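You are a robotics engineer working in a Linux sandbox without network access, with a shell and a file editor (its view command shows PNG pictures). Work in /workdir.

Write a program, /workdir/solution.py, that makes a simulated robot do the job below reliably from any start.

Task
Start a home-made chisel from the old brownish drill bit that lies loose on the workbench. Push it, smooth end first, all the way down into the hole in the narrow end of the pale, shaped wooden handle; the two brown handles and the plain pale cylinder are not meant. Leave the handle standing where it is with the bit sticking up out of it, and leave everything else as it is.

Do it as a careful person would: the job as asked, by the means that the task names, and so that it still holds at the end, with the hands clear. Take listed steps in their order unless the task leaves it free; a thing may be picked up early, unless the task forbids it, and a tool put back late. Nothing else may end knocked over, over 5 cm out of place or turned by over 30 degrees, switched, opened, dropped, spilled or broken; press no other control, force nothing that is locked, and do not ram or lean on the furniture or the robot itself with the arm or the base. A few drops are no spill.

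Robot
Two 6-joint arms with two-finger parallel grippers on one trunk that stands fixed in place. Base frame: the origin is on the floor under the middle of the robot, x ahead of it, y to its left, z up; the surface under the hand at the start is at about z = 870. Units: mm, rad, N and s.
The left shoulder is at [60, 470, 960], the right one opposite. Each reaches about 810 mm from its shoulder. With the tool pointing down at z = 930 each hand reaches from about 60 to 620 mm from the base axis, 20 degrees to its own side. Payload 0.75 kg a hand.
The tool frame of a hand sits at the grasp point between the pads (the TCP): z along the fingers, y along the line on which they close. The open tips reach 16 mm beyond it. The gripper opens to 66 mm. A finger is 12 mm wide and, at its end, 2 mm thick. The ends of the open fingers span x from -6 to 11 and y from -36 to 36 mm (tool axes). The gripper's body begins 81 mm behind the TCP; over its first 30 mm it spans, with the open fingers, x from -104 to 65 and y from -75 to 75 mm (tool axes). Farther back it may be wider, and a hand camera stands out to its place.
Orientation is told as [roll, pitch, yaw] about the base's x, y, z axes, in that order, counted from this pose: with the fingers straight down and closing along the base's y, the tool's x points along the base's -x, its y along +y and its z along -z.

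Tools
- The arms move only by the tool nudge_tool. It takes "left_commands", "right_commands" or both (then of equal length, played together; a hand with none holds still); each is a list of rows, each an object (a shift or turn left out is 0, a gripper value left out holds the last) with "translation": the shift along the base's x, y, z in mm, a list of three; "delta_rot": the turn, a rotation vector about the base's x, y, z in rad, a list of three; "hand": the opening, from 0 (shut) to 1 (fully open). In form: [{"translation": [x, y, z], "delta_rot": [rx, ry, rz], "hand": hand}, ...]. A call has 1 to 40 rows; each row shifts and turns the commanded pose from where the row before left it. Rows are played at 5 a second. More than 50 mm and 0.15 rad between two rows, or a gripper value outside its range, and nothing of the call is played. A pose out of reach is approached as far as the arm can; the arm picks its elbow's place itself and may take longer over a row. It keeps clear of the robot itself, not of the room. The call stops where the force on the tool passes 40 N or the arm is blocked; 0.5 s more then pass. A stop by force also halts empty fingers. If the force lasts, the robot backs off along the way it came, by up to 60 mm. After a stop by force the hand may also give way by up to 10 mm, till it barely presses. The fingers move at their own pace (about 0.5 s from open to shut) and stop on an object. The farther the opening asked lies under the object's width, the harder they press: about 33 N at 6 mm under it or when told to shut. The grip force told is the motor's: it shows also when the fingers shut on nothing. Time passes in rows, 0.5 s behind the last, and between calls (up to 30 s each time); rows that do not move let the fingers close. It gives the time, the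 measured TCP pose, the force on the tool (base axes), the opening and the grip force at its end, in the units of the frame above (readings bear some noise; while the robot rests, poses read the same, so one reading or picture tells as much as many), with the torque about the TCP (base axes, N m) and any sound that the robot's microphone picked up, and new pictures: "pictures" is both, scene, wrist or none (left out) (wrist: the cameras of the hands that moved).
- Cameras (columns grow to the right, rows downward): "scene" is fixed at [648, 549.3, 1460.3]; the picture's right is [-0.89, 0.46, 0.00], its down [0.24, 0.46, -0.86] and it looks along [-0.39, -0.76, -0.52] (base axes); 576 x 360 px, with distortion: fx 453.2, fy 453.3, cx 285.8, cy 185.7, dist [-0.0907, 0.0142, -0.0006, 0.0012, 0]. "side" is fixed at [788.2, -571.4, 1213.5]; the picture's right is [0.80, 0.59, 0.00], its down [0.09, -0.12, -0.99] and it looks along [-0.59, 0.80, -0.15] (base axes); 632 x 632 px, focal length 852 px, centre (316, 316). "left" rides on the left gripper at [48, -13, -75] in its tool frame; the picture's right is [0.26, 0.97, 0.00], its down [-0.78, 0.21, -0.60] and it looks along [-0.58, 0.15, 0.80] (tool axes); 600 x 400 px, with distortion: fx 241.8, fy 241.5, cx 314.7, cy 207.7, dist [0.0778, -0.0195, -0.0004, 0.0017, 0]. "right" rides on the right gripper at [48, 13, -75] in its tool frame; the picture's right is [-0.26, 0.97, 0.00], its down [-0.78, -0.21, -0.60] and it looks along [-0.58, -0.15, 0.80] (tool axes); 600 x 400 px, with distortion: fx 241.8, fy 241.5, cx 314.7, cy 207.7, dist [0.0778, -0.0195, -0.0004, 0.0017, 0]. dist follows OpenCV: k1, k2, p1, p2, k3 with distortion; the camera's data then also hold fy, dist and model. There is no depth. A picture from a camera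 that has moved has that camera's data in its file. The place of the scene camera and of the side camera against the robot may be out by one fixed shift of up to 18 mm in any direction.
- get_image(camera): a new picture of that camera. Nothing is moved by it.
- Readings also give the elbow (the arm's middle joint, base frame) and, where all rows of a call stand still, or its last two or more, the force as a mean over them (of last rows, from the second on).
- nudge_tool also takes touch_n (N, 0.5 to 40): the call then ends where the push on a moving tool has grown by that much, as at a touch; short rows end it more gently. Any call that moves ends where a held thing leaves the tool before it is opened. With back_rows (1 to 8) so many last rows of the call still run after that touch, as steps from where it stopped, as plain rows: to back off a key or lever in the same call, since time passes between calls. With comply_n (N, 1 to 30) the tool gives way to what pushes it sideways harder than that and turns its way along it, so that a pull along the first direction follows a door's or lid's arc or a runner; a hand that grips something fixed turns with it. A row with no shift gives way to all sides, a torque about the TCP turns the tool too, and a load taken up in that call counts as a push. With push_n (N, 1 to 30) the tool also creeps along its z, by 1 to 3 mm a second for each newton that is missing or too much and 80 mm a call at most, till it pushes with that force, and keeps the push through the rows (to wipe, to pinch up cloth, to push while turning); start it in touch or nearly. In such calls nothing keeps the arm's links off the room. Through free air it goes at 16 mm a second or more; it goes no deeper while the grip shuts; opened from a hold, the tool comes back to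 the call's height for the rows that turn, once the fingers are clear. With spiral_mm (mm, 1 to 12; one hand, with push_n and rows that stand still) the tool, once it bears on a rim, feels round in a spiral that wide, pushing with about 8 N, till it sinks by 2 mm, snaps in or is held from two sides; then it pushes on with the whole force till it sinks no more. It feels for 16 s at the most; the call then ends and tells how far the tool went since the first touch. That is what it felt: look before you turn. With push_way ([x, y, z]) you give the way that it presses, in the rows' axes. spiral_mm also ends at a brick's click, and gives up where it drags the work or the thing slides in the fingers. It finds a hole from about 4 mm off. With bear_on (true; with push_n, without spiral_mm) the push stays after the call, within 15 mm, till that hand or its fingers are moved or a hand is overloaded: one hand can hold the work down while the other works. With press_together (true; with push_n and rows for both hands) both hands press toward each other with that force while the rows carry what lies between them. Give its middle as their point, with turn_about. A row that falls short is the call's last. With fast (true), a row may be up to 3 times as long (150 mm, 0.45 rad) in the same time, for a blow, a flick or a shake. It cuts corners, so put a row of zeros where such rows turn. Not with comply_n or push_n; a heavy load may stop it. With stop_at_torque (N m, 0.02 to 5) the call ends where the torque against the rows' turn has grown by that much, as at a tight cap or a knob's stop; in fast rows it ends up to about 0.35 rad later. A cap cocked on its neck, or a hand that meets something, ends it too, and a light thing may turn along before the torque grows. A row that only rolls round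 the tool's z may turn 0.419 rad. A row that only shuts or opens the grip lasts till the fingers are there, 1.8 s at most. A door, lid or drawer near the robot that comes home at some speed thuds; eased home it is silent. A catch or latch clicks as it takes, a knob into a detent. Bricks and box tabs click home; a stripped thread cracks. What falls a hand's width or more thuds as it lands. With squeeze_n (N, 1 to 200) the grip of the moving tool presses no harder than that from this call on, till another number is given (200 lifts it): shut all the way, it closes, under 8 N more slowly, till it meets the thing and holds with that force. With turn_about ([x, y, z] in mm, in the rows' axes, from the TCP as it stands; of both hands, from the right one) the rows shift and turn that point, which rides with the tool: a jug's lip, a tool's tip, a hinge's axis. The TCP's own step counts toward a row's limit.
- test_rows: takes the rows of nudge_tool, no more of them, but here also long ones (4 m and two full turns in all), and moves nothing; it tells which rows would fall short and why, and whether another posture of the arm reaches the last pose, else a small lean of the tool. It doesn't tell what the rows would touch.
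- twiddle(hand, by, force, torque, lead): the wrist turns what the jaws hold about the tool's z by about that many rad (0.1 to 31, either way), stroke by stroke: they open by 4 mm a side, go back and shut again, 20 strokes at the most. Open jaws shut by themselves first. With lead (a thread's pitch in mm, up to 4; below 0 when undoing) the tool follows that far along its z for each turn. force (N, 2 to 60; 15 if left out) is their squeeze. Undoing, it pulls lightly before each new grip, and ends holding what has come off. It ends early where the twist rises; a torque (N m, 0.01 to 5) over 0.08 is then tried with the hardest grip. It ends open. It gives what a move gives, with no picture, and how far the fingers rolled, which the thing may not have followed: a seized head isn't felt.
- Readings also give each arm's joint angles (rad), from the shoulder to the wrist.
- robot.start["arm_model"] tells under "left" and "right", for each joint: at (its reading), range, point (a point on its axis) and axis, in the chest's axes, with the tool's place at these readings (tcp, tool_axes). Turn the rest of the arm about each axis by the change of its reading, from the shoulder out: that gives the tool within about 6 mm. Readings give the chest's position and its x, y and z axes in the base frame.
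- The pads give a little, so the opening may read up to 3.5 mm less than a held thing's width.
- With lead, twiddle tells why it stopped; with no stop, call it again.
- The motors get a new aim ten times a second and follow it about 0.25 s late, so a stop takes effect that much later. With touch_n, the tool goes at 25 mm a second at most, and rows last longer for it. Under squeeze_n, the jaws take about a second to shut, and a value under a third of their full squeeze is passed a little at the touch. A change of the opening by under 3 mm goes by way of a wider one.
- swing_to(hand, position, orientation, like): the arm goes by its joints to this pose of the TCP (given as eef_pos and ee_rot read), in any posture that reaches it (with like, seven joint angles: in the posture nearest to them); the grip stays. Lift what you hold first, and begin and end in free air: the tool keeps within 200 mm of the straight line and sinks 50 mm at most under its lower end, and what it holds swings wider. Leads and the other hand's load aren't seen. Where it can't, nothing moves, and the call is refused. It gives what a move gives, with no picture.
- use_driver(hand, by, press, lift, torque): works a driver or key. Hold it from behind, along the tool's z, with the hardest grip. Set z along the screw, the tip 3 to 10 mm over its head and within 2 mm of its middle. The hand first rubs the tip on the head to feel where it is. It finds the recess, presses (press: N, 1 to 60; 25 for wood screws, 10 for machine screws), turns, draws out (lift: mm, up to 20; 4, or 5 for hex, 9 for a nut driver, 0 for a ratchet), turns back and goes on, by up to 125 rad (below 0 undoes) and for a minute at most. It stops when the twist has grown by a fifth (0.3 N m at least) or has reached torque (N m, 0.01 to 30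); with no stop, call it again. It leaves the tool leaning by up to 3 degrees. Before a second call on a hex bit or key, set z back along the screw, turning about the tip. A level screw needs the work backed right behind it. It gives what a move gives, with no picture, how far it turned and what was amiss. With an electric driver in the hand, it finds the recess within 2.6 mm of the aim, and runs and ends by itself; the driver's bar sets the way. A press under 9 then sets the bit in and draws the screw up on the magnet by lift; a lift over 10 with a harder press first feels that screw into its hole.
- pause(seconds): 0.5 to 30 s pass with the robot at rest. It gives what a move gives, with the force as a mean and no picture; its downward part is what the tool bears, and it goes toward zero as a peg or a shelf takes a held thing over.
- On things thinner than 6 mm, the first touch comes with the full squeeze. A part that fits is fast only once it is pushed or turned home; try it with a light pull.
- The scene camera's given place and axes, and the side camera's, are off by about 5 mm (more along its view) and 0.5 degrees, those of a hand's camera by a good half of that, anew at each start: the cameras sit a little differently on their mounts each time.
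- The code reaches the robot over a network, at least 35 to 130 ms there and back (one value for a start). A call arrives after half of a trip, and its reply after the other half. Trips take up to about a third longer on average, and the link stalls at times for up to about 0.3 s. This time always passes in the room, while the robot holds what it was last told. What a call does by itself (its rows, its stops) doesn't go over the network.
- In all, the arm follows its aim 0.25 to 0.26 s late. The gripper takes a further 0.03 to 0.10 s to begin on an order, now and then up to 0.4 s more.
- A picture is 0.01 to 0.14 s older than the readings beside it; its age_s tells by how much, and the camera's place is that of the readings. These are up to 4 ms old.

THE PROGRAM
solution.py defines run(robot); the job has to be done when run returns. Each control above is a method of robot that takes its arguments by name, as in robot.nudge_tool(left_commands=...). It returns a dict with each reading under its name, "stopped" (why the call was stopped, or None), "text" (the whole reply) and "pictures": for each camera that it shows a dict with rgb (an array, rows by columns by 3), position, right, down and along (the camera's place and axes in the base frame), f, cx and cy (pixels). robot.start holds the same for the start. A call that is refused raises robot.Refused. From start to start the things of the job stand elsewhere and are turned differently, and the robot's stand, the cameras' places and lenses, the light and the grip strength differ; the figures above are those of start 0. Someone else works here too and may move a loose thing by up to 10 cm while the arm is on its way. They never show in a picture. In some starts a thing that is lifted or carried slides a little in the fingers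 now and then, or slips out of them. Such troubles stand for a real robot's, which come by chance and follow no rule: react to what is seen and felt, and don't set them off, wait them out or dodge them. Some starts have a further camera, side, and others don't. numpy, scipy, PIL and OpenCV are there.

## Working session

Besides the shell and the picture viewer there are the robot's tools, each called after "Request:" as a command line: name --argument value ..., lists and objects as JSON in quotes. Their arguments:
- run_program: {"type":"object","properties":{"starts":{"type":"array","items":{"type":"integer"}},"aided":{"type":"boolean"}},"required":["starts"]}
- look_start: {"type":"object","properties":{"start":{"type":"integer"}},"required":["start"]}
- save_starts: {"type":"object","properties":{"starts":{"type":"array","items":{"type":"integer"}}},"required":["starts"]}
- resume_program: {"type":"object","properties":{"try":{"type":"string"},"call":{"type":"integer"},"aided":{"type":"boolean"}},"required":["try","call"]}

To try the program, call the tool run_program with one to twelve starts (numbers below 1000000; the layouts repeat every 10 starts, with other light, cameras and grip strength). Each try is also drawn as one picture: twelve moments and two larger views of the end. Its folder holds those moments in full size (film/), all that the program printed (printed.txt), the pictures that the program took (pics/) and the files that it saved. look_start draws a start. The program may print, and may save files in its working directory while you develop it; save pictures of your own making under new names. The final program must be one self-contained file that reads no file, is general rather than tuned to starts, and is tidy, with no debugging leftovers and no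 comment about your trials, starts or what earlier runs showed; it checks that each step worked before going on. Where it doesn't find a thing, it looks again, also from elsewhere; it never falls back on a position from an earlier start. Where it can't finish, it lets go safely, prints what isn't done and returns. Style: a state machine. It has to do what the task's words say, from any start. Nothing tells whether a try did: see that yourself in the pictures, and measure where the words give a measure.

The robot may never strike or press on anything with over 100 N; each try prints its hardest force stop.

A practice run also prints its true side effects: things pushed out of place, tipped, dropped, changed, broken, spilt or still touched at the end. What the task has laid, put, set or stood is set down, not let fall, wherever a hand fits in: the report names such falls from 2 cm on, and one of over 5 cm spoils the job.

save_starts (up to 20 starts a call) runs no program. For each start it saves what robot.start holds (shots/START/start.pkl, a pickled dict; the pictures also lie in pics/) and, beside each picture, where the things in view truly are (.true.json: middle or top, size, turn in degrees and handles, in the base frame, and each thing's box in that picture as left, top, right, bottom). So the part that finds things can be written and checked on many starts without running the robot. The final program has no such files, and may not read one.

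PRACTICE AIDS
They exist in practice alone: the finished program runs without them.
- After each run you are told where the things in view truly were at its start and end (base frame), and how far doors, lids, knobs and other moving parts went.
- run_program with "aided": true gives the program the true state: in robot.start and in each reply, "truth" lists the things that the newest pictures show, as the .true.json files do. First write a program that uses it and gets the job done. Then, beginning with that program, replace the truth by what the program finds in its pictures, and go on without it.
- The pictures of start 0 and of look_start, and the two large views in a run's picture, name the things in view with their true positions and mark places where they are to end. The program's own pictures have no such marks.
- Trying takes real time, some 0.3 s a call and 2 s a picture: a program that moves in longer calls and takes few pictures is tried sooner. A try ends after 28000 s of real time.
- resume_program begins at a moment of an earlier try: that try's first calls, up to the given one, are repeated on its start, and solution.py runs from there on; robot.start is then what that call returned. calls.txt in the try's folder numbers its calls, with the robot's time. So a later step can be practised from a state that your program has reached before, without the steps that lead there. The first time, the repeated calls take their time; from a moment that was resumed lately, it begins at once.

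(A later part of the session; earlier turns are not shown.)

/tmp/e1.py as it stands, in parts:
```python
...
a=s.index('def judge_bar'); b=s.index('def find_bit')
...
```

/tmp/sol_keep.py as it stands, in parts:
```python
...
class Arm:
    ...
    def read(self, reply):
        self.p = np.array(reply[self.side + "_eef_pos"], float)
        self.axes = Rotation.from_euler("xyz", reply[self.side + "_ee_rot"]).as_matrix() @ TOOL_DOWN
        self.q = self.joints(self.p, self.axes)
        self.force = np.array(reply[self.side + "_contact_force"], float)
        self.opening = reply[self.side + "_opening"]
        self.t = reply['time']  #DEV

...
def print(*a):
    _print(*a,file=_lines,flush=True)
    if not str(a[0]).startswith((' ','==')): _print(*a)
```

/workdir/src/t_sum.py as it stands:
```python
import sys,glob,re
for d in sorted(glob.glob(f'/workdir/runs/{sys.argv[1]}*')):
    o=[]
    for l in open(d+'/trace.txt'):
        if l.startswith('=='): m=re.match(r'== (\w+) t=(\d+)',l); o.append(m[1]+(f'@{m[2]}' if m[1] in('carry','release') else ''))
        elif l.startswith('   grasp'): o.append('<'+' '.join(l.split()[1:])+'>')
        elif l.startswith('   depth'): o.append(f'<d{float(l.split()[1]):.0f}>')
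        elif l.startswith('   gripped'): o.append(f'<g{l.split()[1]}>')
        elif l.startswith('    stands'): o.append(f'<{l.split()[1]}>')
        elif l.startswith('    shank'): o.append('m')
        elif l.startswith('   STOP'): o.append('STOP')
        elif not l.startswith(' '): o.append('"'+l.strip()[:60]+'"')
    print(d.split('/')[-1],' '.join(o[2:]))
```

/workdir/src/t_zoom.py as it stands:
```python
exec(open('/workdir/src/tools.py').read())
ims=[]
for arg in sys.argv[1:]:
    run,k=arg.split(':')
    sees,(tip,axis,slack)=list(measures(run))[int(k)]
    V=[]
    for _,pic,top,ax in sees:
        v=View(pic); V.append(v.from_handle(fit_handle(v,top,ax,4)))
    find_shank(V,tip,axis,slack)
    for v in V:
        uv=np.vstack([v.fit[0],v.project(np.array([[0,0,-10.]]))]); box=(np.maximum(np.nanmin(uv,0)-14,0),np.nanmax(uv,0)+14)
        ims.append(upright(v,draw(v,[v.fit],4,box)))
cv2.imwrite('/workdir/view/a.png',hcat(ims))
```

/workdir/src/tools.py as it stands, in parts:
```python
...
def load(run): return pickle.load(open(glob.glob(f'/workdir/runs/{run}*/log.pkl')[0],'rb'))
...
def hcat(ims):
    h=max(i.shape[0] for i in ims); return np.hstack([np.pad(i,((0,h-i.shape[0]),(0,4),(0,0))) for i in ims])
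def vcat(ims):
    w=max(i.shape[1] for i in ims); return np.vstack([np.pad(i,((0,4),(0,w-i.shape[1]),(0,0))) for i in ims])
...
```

Request:
run_program --starts '[20,21,22,23,24,25,26,27,28,29]' --aided true

```text
start 20: the program ran to its end; ended at 212 s after 164 calls; force stops 0; side effects: none; picture: runs/021_start20/film.png
truly, at the start (base frame, mm): old drill bit middle [371.0, 70.0, 874.0], turned -27.0 degrees; ash chisel handle bore top [555.0, -50.0, 970.0], turned -90.0 degrees; cherry chisel handle middle [560.0, -130.0, 940.0], turned -90.0 degrees; ash chisel handle middle [555.0, -50.0, 940.0], turned -90.0 degrees; walnut chisel handle middle [560.0, 30.0, 940.0], turned -90.0 degrees; copper ferrule middle [540.0, 170.0, 877.0], turned -90.0 degrees; brass ferrule middle [545.0, 120.0, 877.0], turned -90.0 degrees; thick drill bit middle [565.0, 288.0, 939.0], turned 124.0 degrees; boring jig thumbscrew middle [581.0, -310.0, 1004.0], turned to 0.0 degrees (shut 0.0, open 900.0); right eye shield middle [671.0, 115.0, 1099.0], turned to -0.0 degrees (shut 0.0, open 70.0); medium drill bit middle [565.0, 330.0, 936.0], turned 93.0 degrees; spare handle blank middle [670.0, -50.0, 940.0], turned -90.0 degrees; thin drill bit middle [565.0, 372.0, 927.0], turned -84.0 degrees
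truly, at the end (base frame, mm): old drill bit middle [554.0, -51.0, 1025.0], turned 67.0 degrees; ash chisel handle bore top [555.0, -50.0, 970.0], turned -90.0 degrees; cherry chisel handle middle [560.0, -130.0, 940.0], turned -90.0 degrees; boring jig thumbscrew middle [581.0, -310.0, 1004.0], turned to 0.0 degrees (shut 0.0, open 900.0); walnut chisel handle middle [560.0, 30.0, 940.0], turned -90.0 degrees; ash chisel handle middle [555.0, -50.0, 940.0], turned -90.0 degrees; boring jig shoe middle [636.0, -310.0, 1004.0], slid to 0.0 (shut 0.0, open 5.0); right eye shield middle [671.0, 115.0, 1099.0], turned to -0.0 degrees (shut 0.0, open 70.0); brass ferrule middle [545.0, 120.0, 877.0], turned -90.0 degrees; drill press chuck middle [660.0, -310.0, 1293.0], turned to 0.0 degrees (shut 0.0, open 360.0); copper ferrule middle [540.0, 170.0, 877.0], turned -90.0 degrees; spare handle blank middle [670.0, -50.0, 940.0], turned -90.0 degrees; foam wax pad middle [680.0, -135.0, 883.0]; thick drill bit middle [565.0, 288.0, 939.0], turned 124.0 degrees; lid middle [810.0, -145.0, 1080.0], turned -90.0 degrees; drill press quill middle [660.0, -310.0, 1398.0], slid to -0.0 (shut 0.0, open 86.0)
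truly, parts that move: boring jig thumbscrew turns from 0 (shut) to 900 (open) degrees: 0 at the start, 0 to 0 on the way, 0 at the end; right eye shield turns from 0 (shut) to 70 (open) degrees: -0 at the start, -0 to -0 on the way, -0 at the end; boring jig shoe slides from 0 (shut) to 5 (open) mm: 0 at the start, 0 to 0 on the way, 0 at the end; drill press chuck turns from 0 (shut) to 360 (open) degrees: 0 at the start, 0 to 0 on the way, 0 at the end; drill press quill slides from 0 (shut) to 86 (open) mm: -0 at the start, -0 to -0 on the way, -0 at the end; grinding wheels turns from 0 (shut) to 360 (open) degrees: 0 at the start, 0 to 0 on the way, 0 at the end
Done: the bit is seated in the pale handle.

start 21: the program ran to its end; ended at 191 s after 146 calls; force stops 0; side effects: none; picture: runs/021_start21/film.png
truly, at the start (base frame, mm): old drill bit middle [465.0, 138.0, 874.0], turned 65.0 degrees; ash chisel handle bore top [555.0, -50.0, 970.0], turned -90.0 degrees; cherry chisel handle middle [560.0, -130.0, 940.0], turned -90.0 degrees; ash chisel handle middle [555.0, -50.0, 940.0], turned -90.0 degrees; walnut chisel handle middle [560.0, 30.0, 940.0], turned -90.0 degrees; copper ferrule middle [540.0, 170.0, 877.0], turned -90.0 degrees; brass ferrule middle [545.0, 120.0, 877.0], turned -90.0 degrees; boring jig thumbscrew middle [581.0, -310.0, 1004.0], turned to 0.0 degrees (shut 0.0, open 900.0); thick drill bit middle [565.0, 288.0, 939.0], turned 124.0 degrees; right eye shield middle [670.0, 115.0, 1099.0], turned to -0.0 degrees (shut 0.0, open 70.0); medium drill bit middle [565.0, 330.0, 936.0], turned 93.0 degrees; spare handle blank middle [670.0, -50.0, 940.0], turned -90.0 degrees; boring jig shoe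 middle [637.0, -310.0, 1004.0], slid to 0.0 (shut 0.0, open 5.0)
truly, at the end (base frame, mm): old drill bit middle [555.0, -50.0, 1025.0], turned 26.0 degrees; ash chisel handle bore top [555.0, -50.0, 970.0], turned -90.0 degrees; boring jig thumbscrew middle [581.0, -310.0, 1004.0], turned to 0.0 degrees (shut 0.0, open 900.0); cherry chisel handle middle [560.0, -130.0, 940.0], turned -90.0 degrees; walnut chisel handle middle [560.0, 30.0, 940.0], turned -90.0 degrees; ash chisel handle middle [555.0, -50.0, 940.0], turned -90.0 degrees; boring jig shoe middle [637.0, -310.0, 1004.0], slid to 0.0 (shut 0.0, open 5.0); right eye shield middle [670.0, 115.0, 1099.0], turned to -0.0 degrees (shut 0.0, open 70.0); drill press chuck middle [660.0, -310.0, 1293.0], turned to 0.0 degrees (shut 0.0, open 360.0); brass ferrule middle [545.0, 120.0, 877.0], turned -90.0 degrees; copper ferrule middle [540.0, 170.0, 877.0], turned -90.0 degrees; spare handle blank middle [670.0, -50.0, 940.0], turned -90.0 degrees; foam wax pad middle [680.0, -135.0, 883.0]; drill press quill middle [660.0, -310.0, 1398.0], slid to -0.0 (shut 0.0, open 86.0); thick drill bit middle [565.0, 288.0, 939.0], turned 124.0 degrees; lid middle [810.0, -145.0, 1080.0], turned -90.0 degrees
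truly, parts that move: boring jig thumbscrew turns from 0 (shut) to 900 (open) degrees: 0 at the start, 0 to 0 on the way, 0 at the end; right eye shield turns from 0 (shut) to 70 (open) degrees: -0 at the start, -0 to -0 on the way, -0 at the end; boring jig shoe slides from 0 (shut) to 5 (open) mm: 0 at the start, 0 to 0 on the way, 0 at the end; drill press chuck turns from 0 (shut) to 360 (open) degrees: 0 at the start, 0 to 0 on the way, 0 at the end; drill press quill slides from 0 (shut) to 86 (open) mm: -0 at the start, -0 to -0 on the way, -0 at the end; grinder switch turns from -15 (shut) to 15 (open) degrees: -15 at the start, -15 to -15 on the way, -15 at the end; left eye shield turns from 0 (shut) to 70 (open) degrees: -0 at the start, -0 to -0 on the way, -0 at the end; grinding wheels turns from 0 (shut) to 360 (open) degrees: 0 at the start, 0 to 0 on the way, 0 at the end
Done: the bit is seated in the pale handle.

start 22: the program ran to its end; ended at 221 s after 179 calls; force stops 0; side effects: none; picture: runs/021_start22/film.png
truly, at the start (base frame, mm): old drill bit middle [312.0, -44.0, 874.0], turned -21.0 degrees; ash chisel handle bore top [505.0, -50.0, 970.0], turned -90.0 degrees; boring jig thumbscrew middle [531.0, -310.0, 1004.0], turned to 0.0 degrees (shut 0.0, open 900.0); cherry chisel handle middle [510.0, -130.0, 940.0], turned -90.0 degrees; walnut chisel handle middle [510.0, 30.0, 940.0], turned -90.0 degrees; ash chisel handle middle [505.0, -50.0, 940.0], turned -90.0 degrees; right eye shield middle [621.0, 115.0, 1099.0], turned to -0.0 degrees (shut 0.0, open 70.0); boring jig shoe middle [586.0, -310.0, 1004.0], slid to 0.0 (shut 0.0, open 5.0); brass ferrule middle [495.0, 120.0, 877.0],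 turned -90.0 degrees; copper ferrule middle [490.0, 170.0, 877.0], turned -90.0 degrees; drill press chuck middle [610.0, -310.0, 1293.0], turned to 0.0 degrees (shut 0.0, open 360.0); thick drill bit middle [515.0, 288.0, 939.0], turned 124.0 degrees; drill press switch middle [556.0, -310.0, 1418.0], turned to -15.0 degrees (shut -15.0, open 15.0); medium drill bit middle [515.0, 330.0, 936.0], turned 93.0 degrees; spare handle blank middle [620.0, -50.0, 940.0], turned -90.0 degrees; foam wax pad middle [630.0, -135.0, 883.0]
truly, at the end (base frame, mm): old drill bit middle [505.0, -51.0, 1025.0], turned 19.0 degrees; ash chisel handle bore top [505.0, -50.0, 970.0], turned -90.0 degrees; right eye shield middle [621.0, 115.0, 1099.0], turned to -0.0 degrees (shut 0.0, open 70.0); walnut chisel handle middle [510.0, 30.0, 940.0], turned -90.0 degrees; cherry chisel handle middle [510.0, -130.0, 940.0], turned -90.0 degrees; ash chisel handle middle [505.0, -50.0, 940.0], turned -90.0 degrees; brass ferrule middle [495.0, 120.0, 877.0], turned -90.0 degrees; copper ferrule middle [490.0, 170.0, 877.0], turned -90.0 degrees; boring jig thumbscrew middle [531.0, -310.0, 1004.0], turned to 0.0 degrees (shut 0.0, open 900.0); spare handle blank middle [620.0, -50.0, 940.0], turned -90.0 degrees; thick drill bit middle [515.0, 288.0, 939.0], turned 124.0 degrees; medium drill bit middle [515.0, 330.0, 936.0], turned 93.0 degrees; grinder switch middle [626.0, 250.0, 908.0], turned to -15.0 degrees (shut -15.0, open 15.0); grinding wheels middle [710.0, 250.0, 1020.0], turned to 0.0 degrees (shut 0.0, open 360.0); drill press chuck middle [610.0, -310.0, 1293.0], turned to 0.0 degrees (shut 0.0, open 360.0); foam wax pad middle [630.0, -135.0, 883.0]
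truly, parts that move: boring jig thumbscrew turns from 0 (shut) to 900 (open) degrees: 0 at the start, 0 to 0 on the way, 0 at the end; right eye shield turns from 0 (shut) to 70 (open) degrees: -0 at the start, -0 to -0 on the way, -0 at the end; boring jig shoe slides from 0 (shut) to 5 (open) mm: 0 at the start, 0 to 0 on the way, 0 at the end; drill press chuck turns from 0 (shut) to 360 (open) degrees: 0 at the start, 0 to 0 on the way, 0 at the end; drill press switch turns from -15 (shut) to 15 (open) degrees: -15 at the start, -15 to -15 on the way, -15 at the end; left eye shield turns from 0 (shut) to 70 (open) degrees: -0 at the start, -0 to -0 on the way, -0 at the end; grinder switch turns from -15 (shut) to 15 (open) degrees: -15 at the start, -15 to -15 on the way, -15 at the end; grinding wheels turns from 0 (shut) to 360 (open) degrees: 0 at the start, 0 to 0 on the way, 0 at the end
Done: the bit is seated in the pale handle.

start 23: the program ran to its end; ended at 211 s after 157 calls; force stops 0; side effects: none; picture: runs/021_start23/film.png
truly, at the start (base frame, mm): old drill bit middle [371.0, 87.0, 874.0], turned 47.0 degrees; ash chisel handle bore top [555.0, -50.0, 970.0], turned -90.0 degrees; thick drill bit middle [565.0, 288.0, 939.0], turned 124.0 degrees; cherry chisel handle middle [560.0, -130.0, 940.0], turned -90.0 degrees; copper ferrule middle [540.0, 170.0, 877.0], turned -90.0 degrees; ash chisel handle middle [555.0, -50.0, 940.0], turned -90.0 degrees; walnut chisel handle middle [560.0, 30.0, 940.0], turned -90.0 degrees; medium drill bit middle [565.0, 330.0, 936.0], turned 93.0 degrees; brass ferrule middle [545.0, 120.0, 877.0], turned -90.0 degrees; right eye shield middle [670.0, 115.0, 1099.0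], turned to -0.0 degrees (shut 0.0, open 70.0); thin drill bit middle [565.0, 372.0, 927.0], turned -84.0 degrees; drill bit block middle [565.0, 330.0, 888.0], turned -90.0 degrees; boring jig thumbscrew middle [581.0, -310.0, 1004.0], turned to 0.0 degrees (shut 0.0, open 900.0); left eye shield middle [670.0, 385.0, 1099.0], turned to -0.0 degrees (shut 0.0, open 70.0)
truly, at the end (base frame, mm): old drill bit middle [556.0, -51.0, 1025.0], turned 105.0 degrees; ash chisel handle bore top [555.0, -50.0, 970.0], turned -90.0 degrees; boring jig thumbscrew middle [581.0, -310.0, 1004.0], turned to 0.0 degrees (shut 0.0, open 900.0); boring jig shoe middle [637.0, -310.0, 1004.0], slid to 0.0 (shut 0.0, open 5.0); drill press chuck middle [660.0, -310.0, 1293.0], turned to 0.0 degrees (shut 0.0, open 360.0); cherry chisel handle middle [560.0, -130.0, 940.0], turned -90.0 degrees; ash chisel handle middle [555.0, -50.0, 940.0], turned -90.0 degrees; walnut chisel handle middle [560.0, 30.0, 940.0], turned -90.0 degrees; right eye shield middle [670.0, 115.0, 1099.0], turned to -0.0 degrees (shut 0.0, open 70.0); spare handle blank middle [670.0, -50.0, 940.0], turned -90.0 degrees; drill press quill middle [660.0, -310.0, 1398.0], slid to -0.0 (shut 0.0, open 86.0); brass ferrule middle [545.0, 120.0, 877.0], turned -90.0 degrees; lid middle [810.0, -145.0, 1080.0], turned -90.0 degrees; drill press feed lever middle [710.0, -218.0, 1410.0], turned to -0.0 degrees (shut 0.0, open 130.0); foam wax pad middle [680.0, -135.0, 883.0]; copper ferrule middle [540.0, 170.0, 877.0], turned -90.0 degrees
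truly, parts that move: right eye shield turns from 0 (shut) to 70 (open) degrees: -0 at the start, -0 to -0 on the way, -0 at the end; boring jig thumbscrew turns from 0 (shut) to 900 (open) degrees: 0 at the start, 0 to 0 on the way, 0 at the end; left eye shield turns from 0 (shut) to 70 (open) degrees: -0 at the start, -0 to -0 on the way, -0 at the end; boring jig shoe slides from 0 (shut) to 5 (open) mm: 0 at the start, 0 to 0 on the way, 0 at the end; drill press chuck turns from 0 (shut) to 360 (open) degrees: 0 at the start, 0 to 0 on the way, 0 at the end; grinder switch turns from -15 (shut) to 15 (open) degrees: -15 at the start, -15 to -15 on the way, -15 at the end; drill press quill slides from 0 (shut) to 86 (open) mm: -0 at the start, -0 to -0 on the way, -0 at the end; grinding wheels turns from 0 (shut) to 360 (open) degrees: 0 at the start, 0 to 0 on the way, 0 at the end
pick: the bit has left the fingers
Done: the bit is seated in the pale handle.

start 24: the program ran to its end; ended at 219 s after 170 calls; force stops 0; side effects: none; picture: runs/021_start24/film.png
truly, at the start (base frame, mm): old drill bit middle [359.0, 91.0, 874.0], turned 118.0 degrees; ash chisel handle bore top [555.0, 0.0, 970.0], turned -90.0 degrees; walnut chisel handle middle [560.0, 80.0, 940.0], turned -90.0 degrees; sanding block middle [560.0, -460.0, 885.0], turned 0.0 degrees; boring jig thumbscrew middle [581.0, -260.0, 1004.0], turned to 0.0 degrees (shut 0.0, open 900.0); ash chisel handle middle [555.0, 0.0, 940.0], turned -90.0 degrees; brass ferrule middle [545.0, 170.0, 877.0], turned -90.0 degrees; copper ferrule middle [540.0, 220.0, 877.0], turned -90.0 degrees; right eye shield middle [670.0, 165.0, 1099.0], turned to -0.0 degrees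 (shut 0.0, open 70.0); cherry chisel handle middle [560.0, -80.0, 940.0], turned -90.0 degrees; boring jig shoe middle [637.0, -260.0, 1004.0], slid to 0.0 (shut 0.0, open 5.0); thick drill bit middle [565.0, 338.0, 939.0], turned 124.0 degrees; drill press chuck middle [660.0, -260.0, 1293.0], turned to 0.0 degrees (shut 0.0, open 360.0); medium drill bit middle [565.0, 380.0, 936.0], turned 93.0 degrees
truly, at the end (base frame, mm): old drill bit middle [556.0, -1.0, 1025.0], turned 110.0 degrees; ash chisel handle bore top [555.0, 0.0, 970.0], turned -90.0 degrees; boring jig thumbscrew middle [581.0, -260.0, 1004.0], turned to 0.0 degrees (shut 0.0, open 900.0); boring jig shoe middle [637.0, -260.0, 1004.0], slid to 0.0 (shut 0.0, open 5.0); cherry chisel handle middle [560.0, -80.0, 940.0], turned -90.0 degrees; drill press chuck middle [660.0, -260.0, 1293.0], turned to 0.0 degrees (shut 0.0, open 360.0); ash chisel handle middle [555.0, 0.0, 940.0], turned -90.0 degrees; walnut chisel handle middle [560.0, 80.0, 940.0], turned -90.0 degrees; drill press switch middle [606.0, -260.0, 1418.0], turned to -15.0 degrees (shut -15.0, open 15.0); drill press quill middle [660.0, -260.0, 1398.0], slid to -0.0 (shut 0.0, open 86.0); right eye shield middle [670.0, 165.0, 1099.0], turned to -0.0 degrees (shut 0.0, open 70.0); spare handle blank middle [670.0, 0.0, 940.0], turned -90.0 degrees; brass ferrule middle [545.0, 170.0, 877.0], turned -90.0 degrees; lid middle [810.0, -95.0, 1080.0], turned -90.0 degrees; foam wax pad middle [680.0, -85.0, 883.0]; drill press feed lever middle [710.0, -168.0, 1410.0], turned to -0.0 degrees (shut 0.0, open 130.0)
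truly, parts that move: boring jig thumbscrew turns from 0 (shut) to 900 (open) degrees: 0 at the start, 0 to 0 on the way, 0 at the end; right eye shield turns from 0 (shut) to 70 (open) degrees: -0 at the start, -0 to -0 on the way, -0 at the end; boring jig shoe slides from 0 (shut) to 5 (open) mm: 0 at the start, 0 to 0 on the way, 0 at the end; drill press chuck turns from 0 (shut) to 360 (open) degrees: 0 at the start, 0 to 0 on the way, 0 at the end; drill press switch turns from -15 (shut) to 15 (open) degrees: -15 at the start, -15 to -15 on the way, -15 at the end; grinder switch turns from -15 (shut) to 15 (open) degrees: -15 at the start, -15 to -15 on the way, -15 at the end; grinding wheels turns from 0 (shut) to 360 (open) degrees: 0 at the start, 0 to 0 on the way, 0 at the end; drill press quill slides from 0 (shut) to 86 (open) mm: -0 at the start, -0 to -0 on the way, -0 at the end
Done: the bit is seated in the pale handle.

start 25: the program ran to its end; ended at 157 s after 118 calls; force stops 0; side effects: none; picture: runs/021_start25/film.png
truly, at the start (base frame, mm): old drill bit middle [392.0, 68.0, 874.0], turned 78.0 degrees; ash chisel handle bore top [555.0, -50.0, 970.0], turned -90.0 degrees; cherry chisel handle middle [560.0, -130.0, 940.0], turned -90.0 degrees; ash chisel handle middle [555.0, -50.0, 940.0], turned -90.0 degrees; walnut chisel handle middle [560.0, 30.0, 940.0], turned -90.0 degrees; brass ferrule middle [545.0, 120.0, 877.0], turned -90.0 degrees; copper ferrule middle [540.0, 170.0, 877.0], turned -90.0 degrees; right eye shield middle [671.0, 115.0, 1099.0], turned to -0.0 degrees (shut 0.0, open 70.0); boring jig thumbscrew middle [581.0, -310.0, 1004.0], turned to 0.0 degrees (shut 0.0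, open 900.0); thick drill bit middle [565.0, 288.0, 939.0], turned 124.0 degrees; medium drill bit middle [565.0, 330.0, 936.0], turned 93.0 degrees; boring jig shoe middle [636.0, -310.0, 1004.0], slid to 0.0 (shut 0.0, open 5.0); spare handle blank middle [670.0, -50.0, 940.0], turned -90.0 degrees; drill bit block middle [565.0, 330.0, 888.0], turned -90.0 degrees; thin drill bit middle [565.0, 372.0, 927.0], turned -84.0 degrees
truly, at the end (base frame, mm): old drill bit middle [554.0, -52.0, 1025.0], turned 24.0 degrees; ash chisel handle bore top [555.0, -50.0, 970.0], turned -91.0 degrees; boring jig thumbscrew middle [581.0, -310.0, 1004.0], turned to 0.0 degrees (shut 0.0, open 900.0); cherry chisel handle middle [560.0, -130.0, 940.0], turned -90.0 degrees; walnut chisel handle middle [560.0, 30.0, 940.0], turned -90.0 degrees; boring jig shoe middle [636.0, -310.0, 1004.0], slid to 0.0 (shut 0.0, open 5.0); ash chisel handle middle [555.0, -50.0, 940.0], turned -91.0 degrees; right eye shield middle [671.0, 115.0, 1099.0], turned to -0.0 degrees (shut 0.0, open 70.0); drill press chuck middle [660.0, -310.0, 1293.0], turned to 0.0 degrees (shut 0.0, open 360.0); brass ferrule middle [545.0, 120.0, 877.0], turned -90.0 degrees; spare handle blank middle [670.0, -50.0, 940.0], turned -90.0 degrees; copper ferrule middle [540.0, 170.0, 877.0], turned -90.0 degrees; foam wax pad middle [680.0, -135.0, 883.0]; lid middle [810.0, -145.0, 1080.0], turned -90.0 degrees; thick drill bit middle [565.0, 288.0, 939.0], turned 124.0 degrees; drill press feed lever middle [710.0, -218.0, 1410.0], turned to -0.0 degrees (shut 0.0, open 130.0)
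truly, parts that move: right eye shield turns from 0 (shut) to 70 (open) degrees: -0 at the start, -0 to -0 on the way, -0 at the end; boring jig thumbscrew turns from 0 (shut) to 900 (open) degrees: 0 at the start, 0 to 0 on the way, 0 at the end; boring jig shoe slides from 0 (shut) to 5 (open) mm: 0 at the start, 0 to 0 on the way, 0 at the end; drill press chuck turns from 0 (shut) to 360 (open) degrees: 0 at the start, 0 to 0 on the way, 0 at the end; grinder switch turns from -15 (shut) to 15 (open) degrees: -15 at the start, -15 to -15 on the way, -15 at the end; drill press feed lever turns from 0 (shut) to 130 (open) degrees: -0 at the start, -0 to -0 on the way, -0 at the end
Done: the bit is seated in the pale handle.

start 26: the program ran to its end; ended at 285 s after 228 calls; force stops 0; side effects: none; picture: runs/021_start26/film.png
truly, at the start (base frame, mm): old drill bit middle [501.0, -57.0, 874.0], turned 102.0 degrees; ash chisel handle bore top [605.0, -50.0, 970.0], turned -90.0 degrees; cherry chisel handle middle [610.0, -130.0, 940.0], turned -90.0 degrees; boring jig thumbscrew middle [631.0, -310.0, 1004.0], turned to 0.0 degrees (shut 0.0, open 900.0); ash chisel handle middle [605.0, -50.0, 940.0], turned -90.0 degrees; walnut chisel handle middle [610.0, 30.0, 940.0], turned -90.0 degrees; brass ferrule middle [595.0, 120.0, 877.0], turned -90.0 degrees; copper ferrule middle [590.0, 170.0, 877.0], turned -90.0 degrees; boring jig shoe middle [686.0, -310.0, 1004.0], slid to 0.0 (shut 0.0, open 5.0); thick drill bit middle [615.0, 288.0, 939.0], turned 124.0 degrees; right eye shield middle [721.0, 115.0, 1099.0], turned to -0.0 degrees (shut 0.0, open 70.0); drill press chuck middle [710.0, -310.0, 1293.0], turned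 to 0.0 degrees (shut 0.0, open 360.0)
truly, at the end (base frame, mm): old drill bit middle [604.0, -50.0, 1025.0], turned 139.0 degrees; ash chisel handle bore top [605.0, -50.0, 970.0], turned -90.0 degrees; right eye shield middle [721.0, 115.0, 1099.0], turned to -0.0 degrees (shut 0.0, open 70.0); walnut chisel handle middle [610.0, 30.0, 940.0], turned -90.0 degrees; cherry chisel handle middle [610.0, -130.0, 940.0], turned -90.0 degrees; ash chisel handle middle [605.0, -50.0, 940.0], turned -90.0 degrees; brass ferrule middle [595.0, 120.0, 877.0], turned -90.0 degrees; copper ferrule middle [590.0, 170.0, 877.0], turned -90.0 degrees; spare handle blank middle [720.0, -50.0, 940.0], turned -90.0 degrees; thick drill bit middle [615.0, 288.0, 939.0], turned 124.0 degrees; boring jig thumbscrew middle [631.0, -310.0, 1004.0], turned to 0.0 degrees (shut 0.0, open 900.0); medium drill bit middle [615.0, 330.0, 936.0], turned 93.0 degrees; grinder switch middle [726.0, 250.0, 908.0], turned to -15.0 degrees (shut -15.0, open 15.0); grinding wheels middle [810.0, 250.0, 1020.0], turned to 0.0 degrees (shut 0.0, open 360.0); boring jig shoe middle [686.0, -310.0, 1004.0], slid to 0.0 (shut 0.0, open 5.0); drill bit block middle [615.0, 330.0, 888.0], turned -90.0 degrees
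truly, parts that move: boring jig thumbscrew turns from 0 (shut) to 900 (open) degrees: 0 at the start, 0 to 0 on the way, 0 at the end; boring jig shoe slides from 0 (shut) to 5 (open) mm: 0 at the start, 0 to 0 on the way, 0 at the end; right eye shield turns from 0 (shut) to 70 (open) degrees: -0 at the start, -0 to -0 on the way, -0 at the end; drill press chuck turns from 0 (shut) to 360 (open) degrees: 0 at the start, 0 to 0 on the way, 0 at the end; left eye shield turns from 0 (shut) to 70 (open) degrees: -0 at the start, -0 to -0 on the way, -0 at the end; drill press quill slides from 0 (shut) to 86 (open) mm: -0 at the start, -0 to -0 on the way, -0 at the end; drill press feed lever turns from 0 (shut) to 130 (open) degrees: -0 at the start, -0 to -0 on the way, -0 at the end; grinder switch turns from -15 (shut) to 15 (open) degrees: -15 at the start, -15 to -15 on the way, -15 at the end
pick: the bit has left the fingers
Done: the bit is seated in the pale handle.

start 27: the program ran to its end; ended at 224 s after 178 calls; force stops 0; side effects: none; picture: runs/021_start27/film.png
truly, at the start (base frame, mm): old drill bit middle [360.0, 6.0, 874.0], turned 24.0 degrees; ash chisel handle bore top [605.0, -50.0, 970.0], turned -90.0 degrees; cherry chisel handle middle [610.0, -130.0, 940.0], turned -90.0 degrees; walnut chisel handle middle [610.0, 30.0, 940.0], turned -90.0 degrees; ash chisel handle middle [605.0, -50.0, 940.0], turned -90.0 degrees; brass ferrule middle [595.0, 120.0, 877.0], turned -90.0 degrees; copper ferrule middle [590.0, 170.0, 877.0], turned -90.0 degrees; boring jig thumbscrew middle [631.0, -310.0, 1004.0], turned to 0.0 degrees (shut 0.0, open 900.0); thick drill bit middle [615.0, 288.0, 939.0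], turned 124.0 degrees; right eye shield middle [721.0, 115.0, 1099.0], turned to -0.0 degrees (shut 0.0, open 70.0)
truly, at the end (base frame, mm): old drill bit middle [604.0, -50.0, 1025.0], turned 86.0 degrees; ash chisel handle bore top [605.0, -50.0, 970.0], turned -90.0 degrees; right eye shield middle [721.0, 115.0, 1099.0], turned to -0.0 degrees (shut 0.0, open 70.0); walnut chisel handle middle [610.0, 30.0, 940.0], turned -90.0 degrees; cherry chisel handle middle [610.0, -130.0, 940.0], turned -90.0 degrees; ash chisel handle middle [605.0, -50.0, 940.0], turned -90.0 degrees; brass ferrule middle [595.0, 120.0, 877.0], turned -90.0 degrees; copper ferrule middle [590.0, 170.0, 877.0], turned -90.0 degrees; thick drill bit middle [615.0, 288.0, 939.0], turned 124.0 degrees; spare handle blank middle [720.0, -50.0, 940.0], turned -90.0 degrees; boring jig thumbscrew middle [631.0, -310.0, 1004.0], turned to 0.0 degrees (shut 0.0, open 900.0); medium drill bit middle [615.0, 330.0, 936.0], turned 93.0 degrees; grinder switch middle [726.0, 250.0, 908.0], turned to -15.0 degrees (shut -15.0, open 15.0); boring jig shoe middle [686.0, -310.0, 1004.0], slid to 0.0 (shut 0.0, open 5.0); grinding wheels middle [810.0, 250.0, 1020.0], turned to 0.0 degrees (shut 0.0, open 360.0); drill bit block middle [615.0, 330.0, 888.0], turned -90.0 degrees
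truly, parts that move: boring jig thumbscrew turns from 0 (shut) to 900 (open) degrees: 0 at the start, 0 to 0 on the way, 0 at the end; right eye shield turns from 0 (shut) to 70 (open) degrees: -0 at the start, -0 to -0 on the way, -0 at the end; left eye shield turns from 0 (shut) to 70 (open) degrees: -0 at the start, -0 to -0 on the way, -0 at the end; boring jig shoe slides from 0 (shut) to 5 (open) mm: 0 at the start, 0 to 0 on the way, 0 at the end; drill press chuck turns from 0 (shut) to 360 (open) degrees: 0 at the start, 0 to 0 on the way, 0 at the end; drill press quill slides from 0 (shut) to 86 (open) mm: -0 at the start, -0 to -0 on the way, -0 at the end; grinder switch turns from -15 (shut) to 15 (open) degrees: -15 at the start, -15 to -15 on the way, -15 at the end; grinding wheels turns from 0 (shut) to 360 (open) degrees: 0 at the start, 0 to 0 on the way, 0 at the end
Done: the bit is seated in the pale handle.

start 28: the program ran to its end; ended at 256 s after 200 calls; force stops 0; side effects: none; picture: runs/021_start28/film.png
truly, at the start (base frame, mm): old drill bit middle [351.0, 157.0, 874.0], turned 179.0 degrees; ash chisel handle bore top [555.0, -50.0, 970.0], turned -90.0 degrees; thick drill bit middle [565.0, 288.0, 939.0], turned 124.0 degrees; copper ferrule middle [540.0, 170.0, 877.0], turned -90.0 degrees; cherry chisel handle middle [560.0, -130.0, 940.0], turned -90.0 degrees; walnut chisel handle middle [560.0, 30.0, 940.0], turned -90.0 degrees; brass ferrule middle [545.0, 120.0, 877.0], turned -90.0 degrees; right eye shield middle [670.0, 115.0, 1099.0], turned to -0.0 degrees (shut 0.0, open 70.0); ash chisel handle middle [555.0, -50.0, 940.0], turned -90.0 degrees; medium drill bit middle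 [565.0, 330.0, 936.0], turned 93.0 degrees; thin drill bit middle [565.0, 372.0, 927.0], turned -84.0 degrees; drill bit block middle [565.0, 330.0, 888.0], turned -90.0 degrees; boring jig thumbscrew middle [581.0, -310.0, 1004.0], turned to 0.0 degrees (shut 0.0, open 900.0); left eye shield middle [670.0, 385.0, 1099.0], turned to -0.0 degrees (shut 0.0, open 70.0); grinder switch middle [676.0, 250.0, 908.0], turned to -15.0 degrees (shut -15.0, open 15.0)
truly, at the end (base frame, mm): old drill bit middle [554.0, -50.0, 1025.0], turned 77.0 degrees; ash chisel handle bore top [555.0, -50.0, 970.0], turned -90.0 degrees; cherry chisel handle middle [560.0, -130.0, 940.0], turned -90.0 degrees; boring jig thumbscrew middle [581.0, -310.0, 1004.0], turned to 0.0 degrees (shut 0.0, open 900.0); boring jig shoe middle [637.0, -310.0, 1004.0], slid to 0.0 (shut 0.0, open 5.0); walnut chisel handle middle [560.0, 30.0, 940.0], turned -90.0 degrees; ash chisel handle middle [555.0, -50.0, 940.0], turned -90.0 degrees; right eye shield middle [670.0, 115.0, 1099.0], turned to -0.0 degrees (shut 0.0, open 70.0); drill press chuck middle [660.0, -310.0, 1293.0], turned to 0.0 degrees (shut 0.0, open 360.0); spare handle blank middle [670.0, -50.0, 940.0], turned -90.0 degrees; brass ferrule middle [545.0, 120.0, 877.0], turned -90.0 degrees; copper ferrule middle [540.0, 170.0, 877.0], turned -90.0 degrees; foam wax pad middle [680.0, -135.0, 883.0]; lid middle [810.0, -145.0, 1080.0], turned -90.0 degrees; thick drill bit middle [565.0, 288.0, 939.0], turned 124.0 degrees; drill press quill middle [660.0, -310.0, 1398.0], slid to -0.0 (shut 0.0, open 86.0)
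truly, parts that move: right eye shield turns from 0 (shut) to 70 (open) degrees: -0 at the start, -0 to -0 on the way, -0 at the end; boring jig thumbscrew turns from 0 (shut) to 900 (open) degrees: 0 at the start, 0 to 0 on the way, 0 at the end; left eye shield turns from 0 (shut) to 70 (open) degrees: -0 at the start, -0 to -0 on the way, -0 at the end; grinder switch turns from -15 (shut) to 15 (open) degrees: -15 at the start, -15 to -15 on the way, -15 at the end; boring jig shoe slides from 0 (shut) to 5 (open) mm: 0 at the start, 0 to 0 on the way, 0 at the end; drill press chuck turns from 0 (shut) to 360 (open) degrees: 0 at the start, 0 to 0 on the way, 0 at the end; grinding wheels turns from 0 (shut) to 360 (open) degrees: 0 at the start, 0 to 0 on the way, 0 at the end; drill press quill slides from 0 (shut) to 86 (open) mm: -0 at the start, -0 to -0 on the way, -0 at the end
Done: the bit is seated in the pale handle.

start 29: the program ran to its end; ended at 480 s after 264 calls; force stops 0; side effects: none; picture: runs/021_start29/film.png
truly, at the start (base frame, mm): old drill bit middle [471.0, 142.0, 874.0], turned 141.0 degrees; ash chisel handle bore top [555.0, 0.0, 970.0], turned -90.0 degrees; walnut chisel handle middle [560.0, 80.0, 940.0], turned -90.0 degrees; cherry chisel handle middle [560.0, -80.0, 940.0], turned -90.0 degrees; copper ferrule middle [540.0, 220.0, 877.0], turned -90.0 degrees; brass ferrule middle [545.0, 170.0, 877.0], turned -90.0 degrees; right eye shield middle [671.0, 165.0, 1099.0], turned to -0.0 degrees (shut 0.0, open 70.0); thick drill bit middle [565.0, 338.0, 939.0], turned 124.0 degrees; ash chisel handle middle [555.0, 0.0, 940.0], turned -90.0 degrees; boring jig thumbscrew middle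 [581.0, -260.0, 1004.0], turned to 0.0 degrees (shut 0.0, open 900.0); medium drill bit middle [565.0, 380.0, 936.0], turned 93.0 degrees; thin drill bit middle [565.0, 422.0, 927.0], turned -84.0 degrees; drill bit block middle [565.0, 380.0, 888.0], turned -90.0 degrees; boring jig shoe middle [636.0, -260.0, 1004.0], slid to 0.0 (shut 0.0, open 5.0); left eye shield middle [671.0, 435.0, 1099.0], turned to -0.0 degrees (shut 0.0, open 70.0); drill press chuck middle [660.0, -260.0, 1293.0], turned to 0.0 degrees (shut 0.0, open 360.0)
truly, at the end (base frame, mm): old drill bit middle [554.0, -1.0, 1025.0], turned -21.0 degrees; ash chisel handle bore top [555.0, 0.0, 970.0], turned -90.0 degrees; boring jig thumbscrew middle [581.0, -260.0, 1004.0], turned to 0.0 degrees (shut 0.0, open 900.0); cherry chisel handle middle [560.0, -80.0, 940.0], turned -90.0 degrees; boring jig shoe middle [636.0, -260.0, 1004.0], slid to 0.0 (shut 0.0, open 5.0); walnut chisel handle middle [560.0, 80.0, 940.0], turned -90.0 degrees; ash chisel handle middle [555.0, 0.0, 940.0], turned -90.0 degrees; drill press chuck middle [660.0, -260.0, 1293.0], turned to 0.0 degrees (shut 0.0, open 360.0); right eye shield middle [671.0, 165.0, 1099.0], turned to -0.0 degrees (shut 0.0, open 70.0); spare handle blank middle [670.0, 0.0, 940.0], turned -90.0 degrees; brass ferrule middle [545.0, 170.0, 877.0], turned -90.0 degrees; foam wax pad middle [680.0, -85.0, 883.0]; drill press switch middle [606.0, -260.0, 1418.0], turned to -15.0 degrees (shut -15.0, open 15.0); copper ferrule middle [540.0, 220.0, 877.0], turned -90.0 degrees; lid middle [810.0, -95.0, 1080.0], turned -90.0 degrees; drill press quill middle [660.0, -260.0, 1398.0], slid to -0.0 (shut 0.0, open 86.0)
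truly, parts that move: right eye shield turns from 0 (shut) to 70 (open) degrees: -0 at the start, -0 to -0 on the way, -0 at the end; boring jig thumbscrew turns from 0 (shut) to 900 (open) degrees: 0 at the start, 0 to 0 on the way, 0 at the end; boring jig shoe slides from 0 (shut) to 5 (open) mm: 0 at the start, 0 to 0 on the way, 0 at the end; left eye shield turns from 0 (shut) to 70 (open) degrees: -0 at the start, -0 to -0 on the way, -0 at the end; drill press chuck turns from 0 (shut) to 360 (open) degrees: 0 at the start, 0 to 0 on the way, 0 at the end; grinder switch turns from -15 (shut) to 15 (open) degrees: -15 at the start, -15 to -15 on the way, -15 at the end; grinding wheels turns from 0 (shut) to 360 (open) degrees: 0 at the start, 0 to 0 on the way, 0 at the end; drill press switch turns from -15 (shut) to 15 (open) degrees: -15 at the start, -15 to -15 on the way, -15 at the end
pick: the bit has left the fingers
pick: the bit has left the fingers
withdraw: stopped in row 1 (left hand): the held thing left the tool; the commanded pose is now the measured one
pick: the bit has left the fingers
Done: the bit is seated in the pale handle.
```

```bash
cd /workdir/src; python3 t_sum.py 021
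```

```text
021_start20 <0.8 left -7 0 0 20> approach <-1.6 left -7 0 0 20> descend pick <g6.6> carry@41 spot hover m align m m m m enter seat <d48> release@191 check <0.62> "Done: the bit is seated in the pale handle."
021_start21 <0.1 left -7 0 0 20> approach <-1.5 left -7 0 0 20> descend pick <g6.1> carry@42 spot hover m align m m m m enter seat <d47> release@177 check <0.70> "Done: the bit is seated in the pale handle."
021_start22 <0.0 right 0 0 0 20> approach <-2.0 right 0 0 0 20> descend pick <g6.6> carry@44 spot hover m align m m enter missed align m m enter seat <d42> release@207 check <0.62> "Done: the bit is seated in the pale handle."
021_start23 <1.7 left -15 0 0 20> approach <-0.3 left -15 0 0 20> descend pick <g6.2> STOP "pick: the bit has left the fingers" withdraw survey <-1.4 left -15 0 0 20> approach <-1.4 left -15 0 0 20> descend pick <g6.2> carry@88 spot hover m align m m enter seat <d42> release@190 check <0.58> "Done: the bit is seated in the pale handle."
021_start24 <1.1 left -7 0 -0.15 20> approach <-0.9 left -7 0 -0.15 20> descend pick <g6.1> carry@40 spot hover m align m m enter missed align m m enter seat <d44> release@202 check <0.62> "Done: the bit is seated in the pale handle."
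021_start25 <0.7 left -7 0 0 20> approach <0.8 left -7 0 0 20> descend pick <g6.5> carry@39 spot hover m align m m enter seat <d44> release@139 check <0.69> "Done: the bit is seated in the pale handle."
021_start26 <4.0 right 8 -0.22 -0.15 20> approach <1.3 right 8 -0.22 -0.15 20> descend pick <g5.6> STOP "pick: the bit has left the fingers" withdraw survey <1.8 right 8 -0.22 -0.15 20> approach <1.2 right 8 -0.22 -0.15 20> descend pick <g0.0> approach <2.6 right 8 -0.22 0 20> approach <0.3 right 8 -0.22 0 20> descend pick <g0.0> approach <1.0 right 16 0 0 20> approach <-0.8 right 16 0 0 20> descend pick <g6.4> carry@161 spot hover m align m m enter seat <d39> release@267 check <0.56> "Done: the bit is seated in the pale handle."
021_start27 <0.3 right 8 0 0 20> approach <-1.7 right 8 0 0 20> descend pick <g6.5> carry@43 spot hover m align m m m m m enter seat <d40> release@207 check <0.77> "Done: the bit is seated in the pale handle."
021_start28 <1.0 left -15 0 0 20> approach <-1.4 left -15 0 0 20> descend approach <0.4 left -7 0 0 20> approach <-1.6 left -7 0 0 20> descend pick <g6.3> carry@60 spot hover m align m m m m enter missed align m m enter seat <d42> release@236 check <0.64> "Done: the bit is seated in the pale handle."
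021_start29 <2.6 left -15 -0.12 0.15 20> approach <2.5 left -15 0.12 -0.15 8> approach <0.5 left -15 0.12 -0.15 8> descend pick <g6.5> STOP "pick: the bit has left the fingers" withdraw survey <0.5 left -15 0.12 -0.15 8> approach <0.5 left -15 0.12 -0.15 8> descend pick <g6.4> "pick: the bit has left the fingers" withdraw STOP "withdraw: stopped in row 1 (left hand): the held thing left " withdraw survey <0.5 left -7 0 0 8> approach <-1.5 left -7 0 0 8> descend pick <g6.4> STOP "pick: the bit has left the fingers" withdraw survey <7.3 left -15 -0.22 -0.15 8> approach <5.0 left -15 -0.22 -0.15 8> descend pick <g6.5> carry@374 spot hover m align m m enter seat <d43> release@465 check <0.73> "Done: the bit is seated in the pale handle."
```

```bash
cd /workdir/src; for r in 23 26 29; do echo "--- $r"; grep -A3 'gripped' ../runs/021_start$r/trace.txt | grep -v -E '^--|^==|^pick' | sed -E 's/ \[ash.*//; s/ lag \[[^]]*\]//; s/ q \[[^]]*\]//; s/\): the held.*one//' | cut -c1-130; done; python3 - <<'E'
exec(open('/workdir/src/tools.py').read())
rows=[]
for run,idx in (('021_start23',range(0,4)),('021_start26',range(0,4)),('021_start29',range(0,8))):
    H=[e[1] for e in load(run) if e[0]=='held']
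    rows+=[cv2.resize(H[i]['rgb'][110:290,250:380,::-1],None,fx=1.4,fy=1.4,interpolation=cv2.INTER_CUBIC) for i in idx]
cv2.imwrite('/workdir/view/a.png',vcat([hcat(rows[:8]),hcat(rows[8:])]))
E
```

```text
--- 23
   gripped 6.2 [-3.9  1.2 -3.1] [old 371 86 874 y46 t1]
   left t=40.9 travel [371.7  82.6 941.5] err [1.3 1.7 0.2] F [-1.   0.  -7.9]
   STOP left stopped in row 2 (left hand [375.2  84.1 952.6] [ 3.4 -1.2  5.3] [-0.8  0.7  1.  -0.3  1.4 -1.5]
   gripped 6.2 [-6.2 -3.2 -2.1] [old 371 86 874 y42 t28]
   left t=86.0 travel [368.1  78.9 942.4] err [-0.3  1.3 -0.9] F [-0.4 -0.5 -9.3]
   left t=88.5 travel [ 386.   110.4 1066.6] err [-0.6  0.6  0.9] F [-0.4 -0.8 -9.2]
--- 26
   gripped 5.6 [-2.3 -1.2  4.1] [old 499 -57 874 y93 t6]
   STOP right stopped in row 5 (right hand [493.9 -90.8 919. ] [3.6 3.  4.9] [ 0.7  0.8  0.9 -0.   1.1 -0.9]
   gripped 0.0 [-1.6  0.1  7.1] [old 506 -59 874 y84 t126]
   right t=88.7 travel [478.1 -95.6 951.4] err [-0.4 -0.2 -1.9] F [ 0.8 -0.1 -8.5]
   right t=90.9 travel [ 449.8 -145.4 1044.3] err [-1.7  2.1  0.8] F [14.8 14.8  4.4]
   gripped 0.0 [ 0.4 -0.1  6.9] [old 504 -59 874 y83 t117]
   right t=125.0 travel [485.4 -94.2 952.1] err [-0.3  0.9 -1.7] F [ 0.7  0.2 -8.6]
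   right t=127.3 travel [ 453.  -142.2 1044.9] err [-1.4  1.1  0.1] F [16.7 17.5  6. ]
   gripped 6.4 [-6.7 -4.2  3.7] [old 486 -56 874 y84 t42]
   right t=158.7 travel [ 482.7 -104.1  948.3] err [0.8 1.  2.3] F [11.1  9.1 -3.5]
   right t=161.1 travel [ 469.9 -144.7 1073. ] err [-0.7  1.1  0.7] F [ 0.1 -0.1 -8.9]
--- 29
   gripped 6.5 [0.9 1.8 2.1] [old 472 143 874 y131 t4]
   left t=61.5 travel [470.2 156.5 945.9] err [ 1.2  1.1 -0.2] F [ 1.7 -0.4 -7.1]
   STOP left stopped in row 2 (left hand [472.4 160.6 960.4] [ 2.9 -1.7  5.6] [-0.6  0.6  1.2 -0.2  1.1 -2.8]
   gripped 6.4 [-2.7 -0.5  2. ] [old 468 152 874 y126 t24]
   STOP left stopped in row 1 (left hand [468.9 166.5 949.1] [ 8.  -6.2  5.2] [-0.6  0.6  1.2 -0.2  1.1 -2.7]
   gripped 6.4 [-2.1 -0.8  1.1] [old 468 154 874 y124 t23]
   left t=271.9 travel [466.3 152.7 947.7] err [ 0.5 -1.   0.6] F [-1.2  0.8 -8.7]
   STOP left stopped in row 8 (left hand [ 456.5  164.2 1052.3] [ 4.9 -4.2  7. ] [-0.6  0.6  0.8 -0.   1.5 -2.8]
   gripped 6.5 [-0.8  0.7  4.6] [old 490 111 874 y113 t62]
   left t=372.5 travel [470.1 113.6 948.4] err [-0.5 -0.2  1.1] F [ 1.9 -1.  -8.2]
   left t=374.9 travel [ 435.7  130.2 1073.9] err [-0.6  0.8  2.2] F [-0.6  1.  -8.8]
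```

View /workdir/view/a.png

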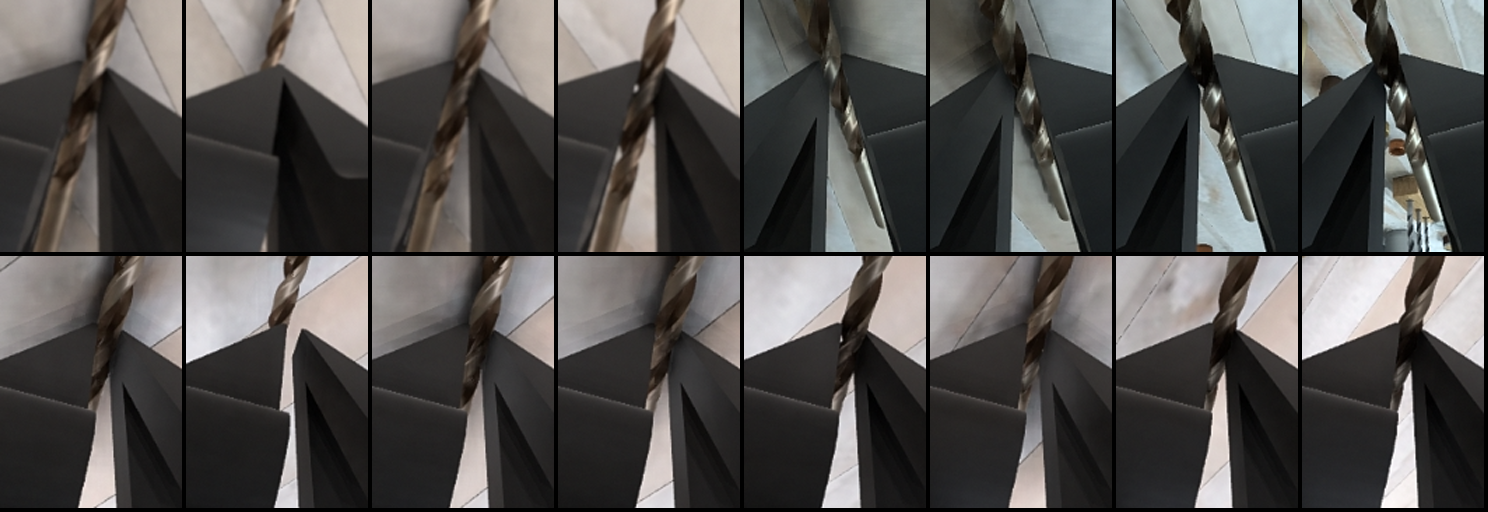

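```bash
cd /workdir/src; cat > t_sur.py <<'E'
import sys,glob,re
for pat in sys.argv[1:]:
  for d in sorted(glob.glob(f'/workdir/runs/{pat}*')):
    o=[]
    for l in open(d+'/trace.txt'):
        m=re.search(r'surprise \[([^]]*)\] along \[([^]]*)\]',l)
        if m:
            s=[float(x) for x in m[1].split()]; a=[float(x) for x in m[2].split(',')]
            o.append('(%.1f %.1f %.1f|%.0f %.0f)'%(*s,57.3*a[1],-57.3*__import__('math').atan2(a[2],a[0])))
        elif l.startswith('== missed'): o.append('MISS')
        elif l.startswith('   depth'): o.append('d%.0f'%float(l.split()[1]))
    print(d.split('_')[-1][5:],*o)
E
python3 t_sur.py 021 017
```

```text
20 (18.0 10.9 -4.2|-0 -5) (0.1 -0.1 -0.6|-0 -4) (-0.7 -0.9 0.1|0 -4) (-0.2 -0.1 -9.0|-1 -4) d48
21 (9.1 22.6 0.5|0 -9) (-0.5 -1.7 -10.1|1 -10) (0.3 -0.0 10.9|1 -10) d47
22 (2.0 -8.1 -7.8|3 -4) (1.0 -1.7 -0.4|3 -4) (-0.1 0.6 0.0|4 -4) MISS (0.9 -0.5 -0.2|4 -4) (-0.4 0.2 -0.1|5 -4) d42
23 (6.7 16.8 -4.1|-2 -17) (0.3 -0.9 1.2|-3 -16) (0.4 0.7 -0.1|-3 -16) d42
24 (12.6 16.0 -3.9|0 -5) (0.5 -0.6 -0.7|1 -5) (0.4 0.0 -0.3|0 -5) MISS (0.3 -1.4 -0.0|0 -5) (0.3 0.2 0.1|0 -4) d44
25 (16.9 -7.6 6.1|1 -1) (0.7 1.4 -1.6|1 -1) (-0.2 -0.3 0.6|2 0) d44
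26 (8.6 -1.0 -3.3|-1 15) (-1.2 0.7 -1.3|-1 15) (-0.7 0.4 -0.2|-1 14) d39
27 (-4.1 11.7 1.6|-1 11) (0.6 -0.6 -0.6|-1 11) (1.1 -1.0 -1.3|-1 12) (-0.9 0.8 1.4|-0 10) (-1.4 1.3 1.2|-1 11) (1.0 -0.8 -0.9|-1 11) d40
28 (1.1 2.3 -1.7|1 -7) (0.6 0.6 -11.0|1 -6) (-0.1 0.0 5.8|2 -7) MISS (-0.4 -0.4 2.7|2 -7) (0.3 -0.1 1.0|2 -6) d42
29 (17.8 -12.8 4.8|-1 -11) (-1.0 -0.3 -0.3|-1 -11) (-0.0 -0.0 -0.2|-1 -11) d43
13 (2.0 15.1 2.7|-2 -9) (1.2 1.1 -0.3|-1 -8) (-0.6 -0.9 0.2|-2 -9) (-0.2 -0.4 0.7|-2 -9) d42
17 (-3.6 9.5 -1.7|-0 10) (0.1 -0.5 -0.7|-0 10) (-0.5 0.6 0.6|-1 10) d40
3 (10.4 10.6 -3.1|-1 -16) (-0.6 -0.9 0.5|-2 -17) (0.6 0.4 -0.1|-3 -17) d42
```

```bash
cd /workdir/src; python3 t_zoom.py 021_start20:3 021_start21:1 021_start28:1 021_start27:3 | cut -c1-170
```

```text
    shank 1.66 prior [0.  0.4 8.1] rough [-0.5 -0.1  0.1] fit [-0.45, -0.05, -0.8] tilt [1.3 1. ] ['1.00/0.90', '1.00/0.87']
    shank 1.59 prior [-1.2 -0.7 10.1] rough [-2.2 -2.2  2.1] fit [-1.14, -1.89, 1.17] tilt [-0.3 -2.1] ['1.00/0.98', '0.67/0.82']
    shank 1.54 prior [-0.6 -0.3 10.2] rough [-2.1 -1.3  2.2] fit [-0.25, 0.05, -0.59] tilt [-0.5 -1. ] ['0.89/0.92', '1.00/0.87']
    shank 1.89 prior [ 1.1  1.8 23.4] rough [-1.4  5.3 25.4] fit [-0.7, 3.61, 25.29] tilt [ 2.9 -4.3] ['0.22/1.00', '1.00/0.95']
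```

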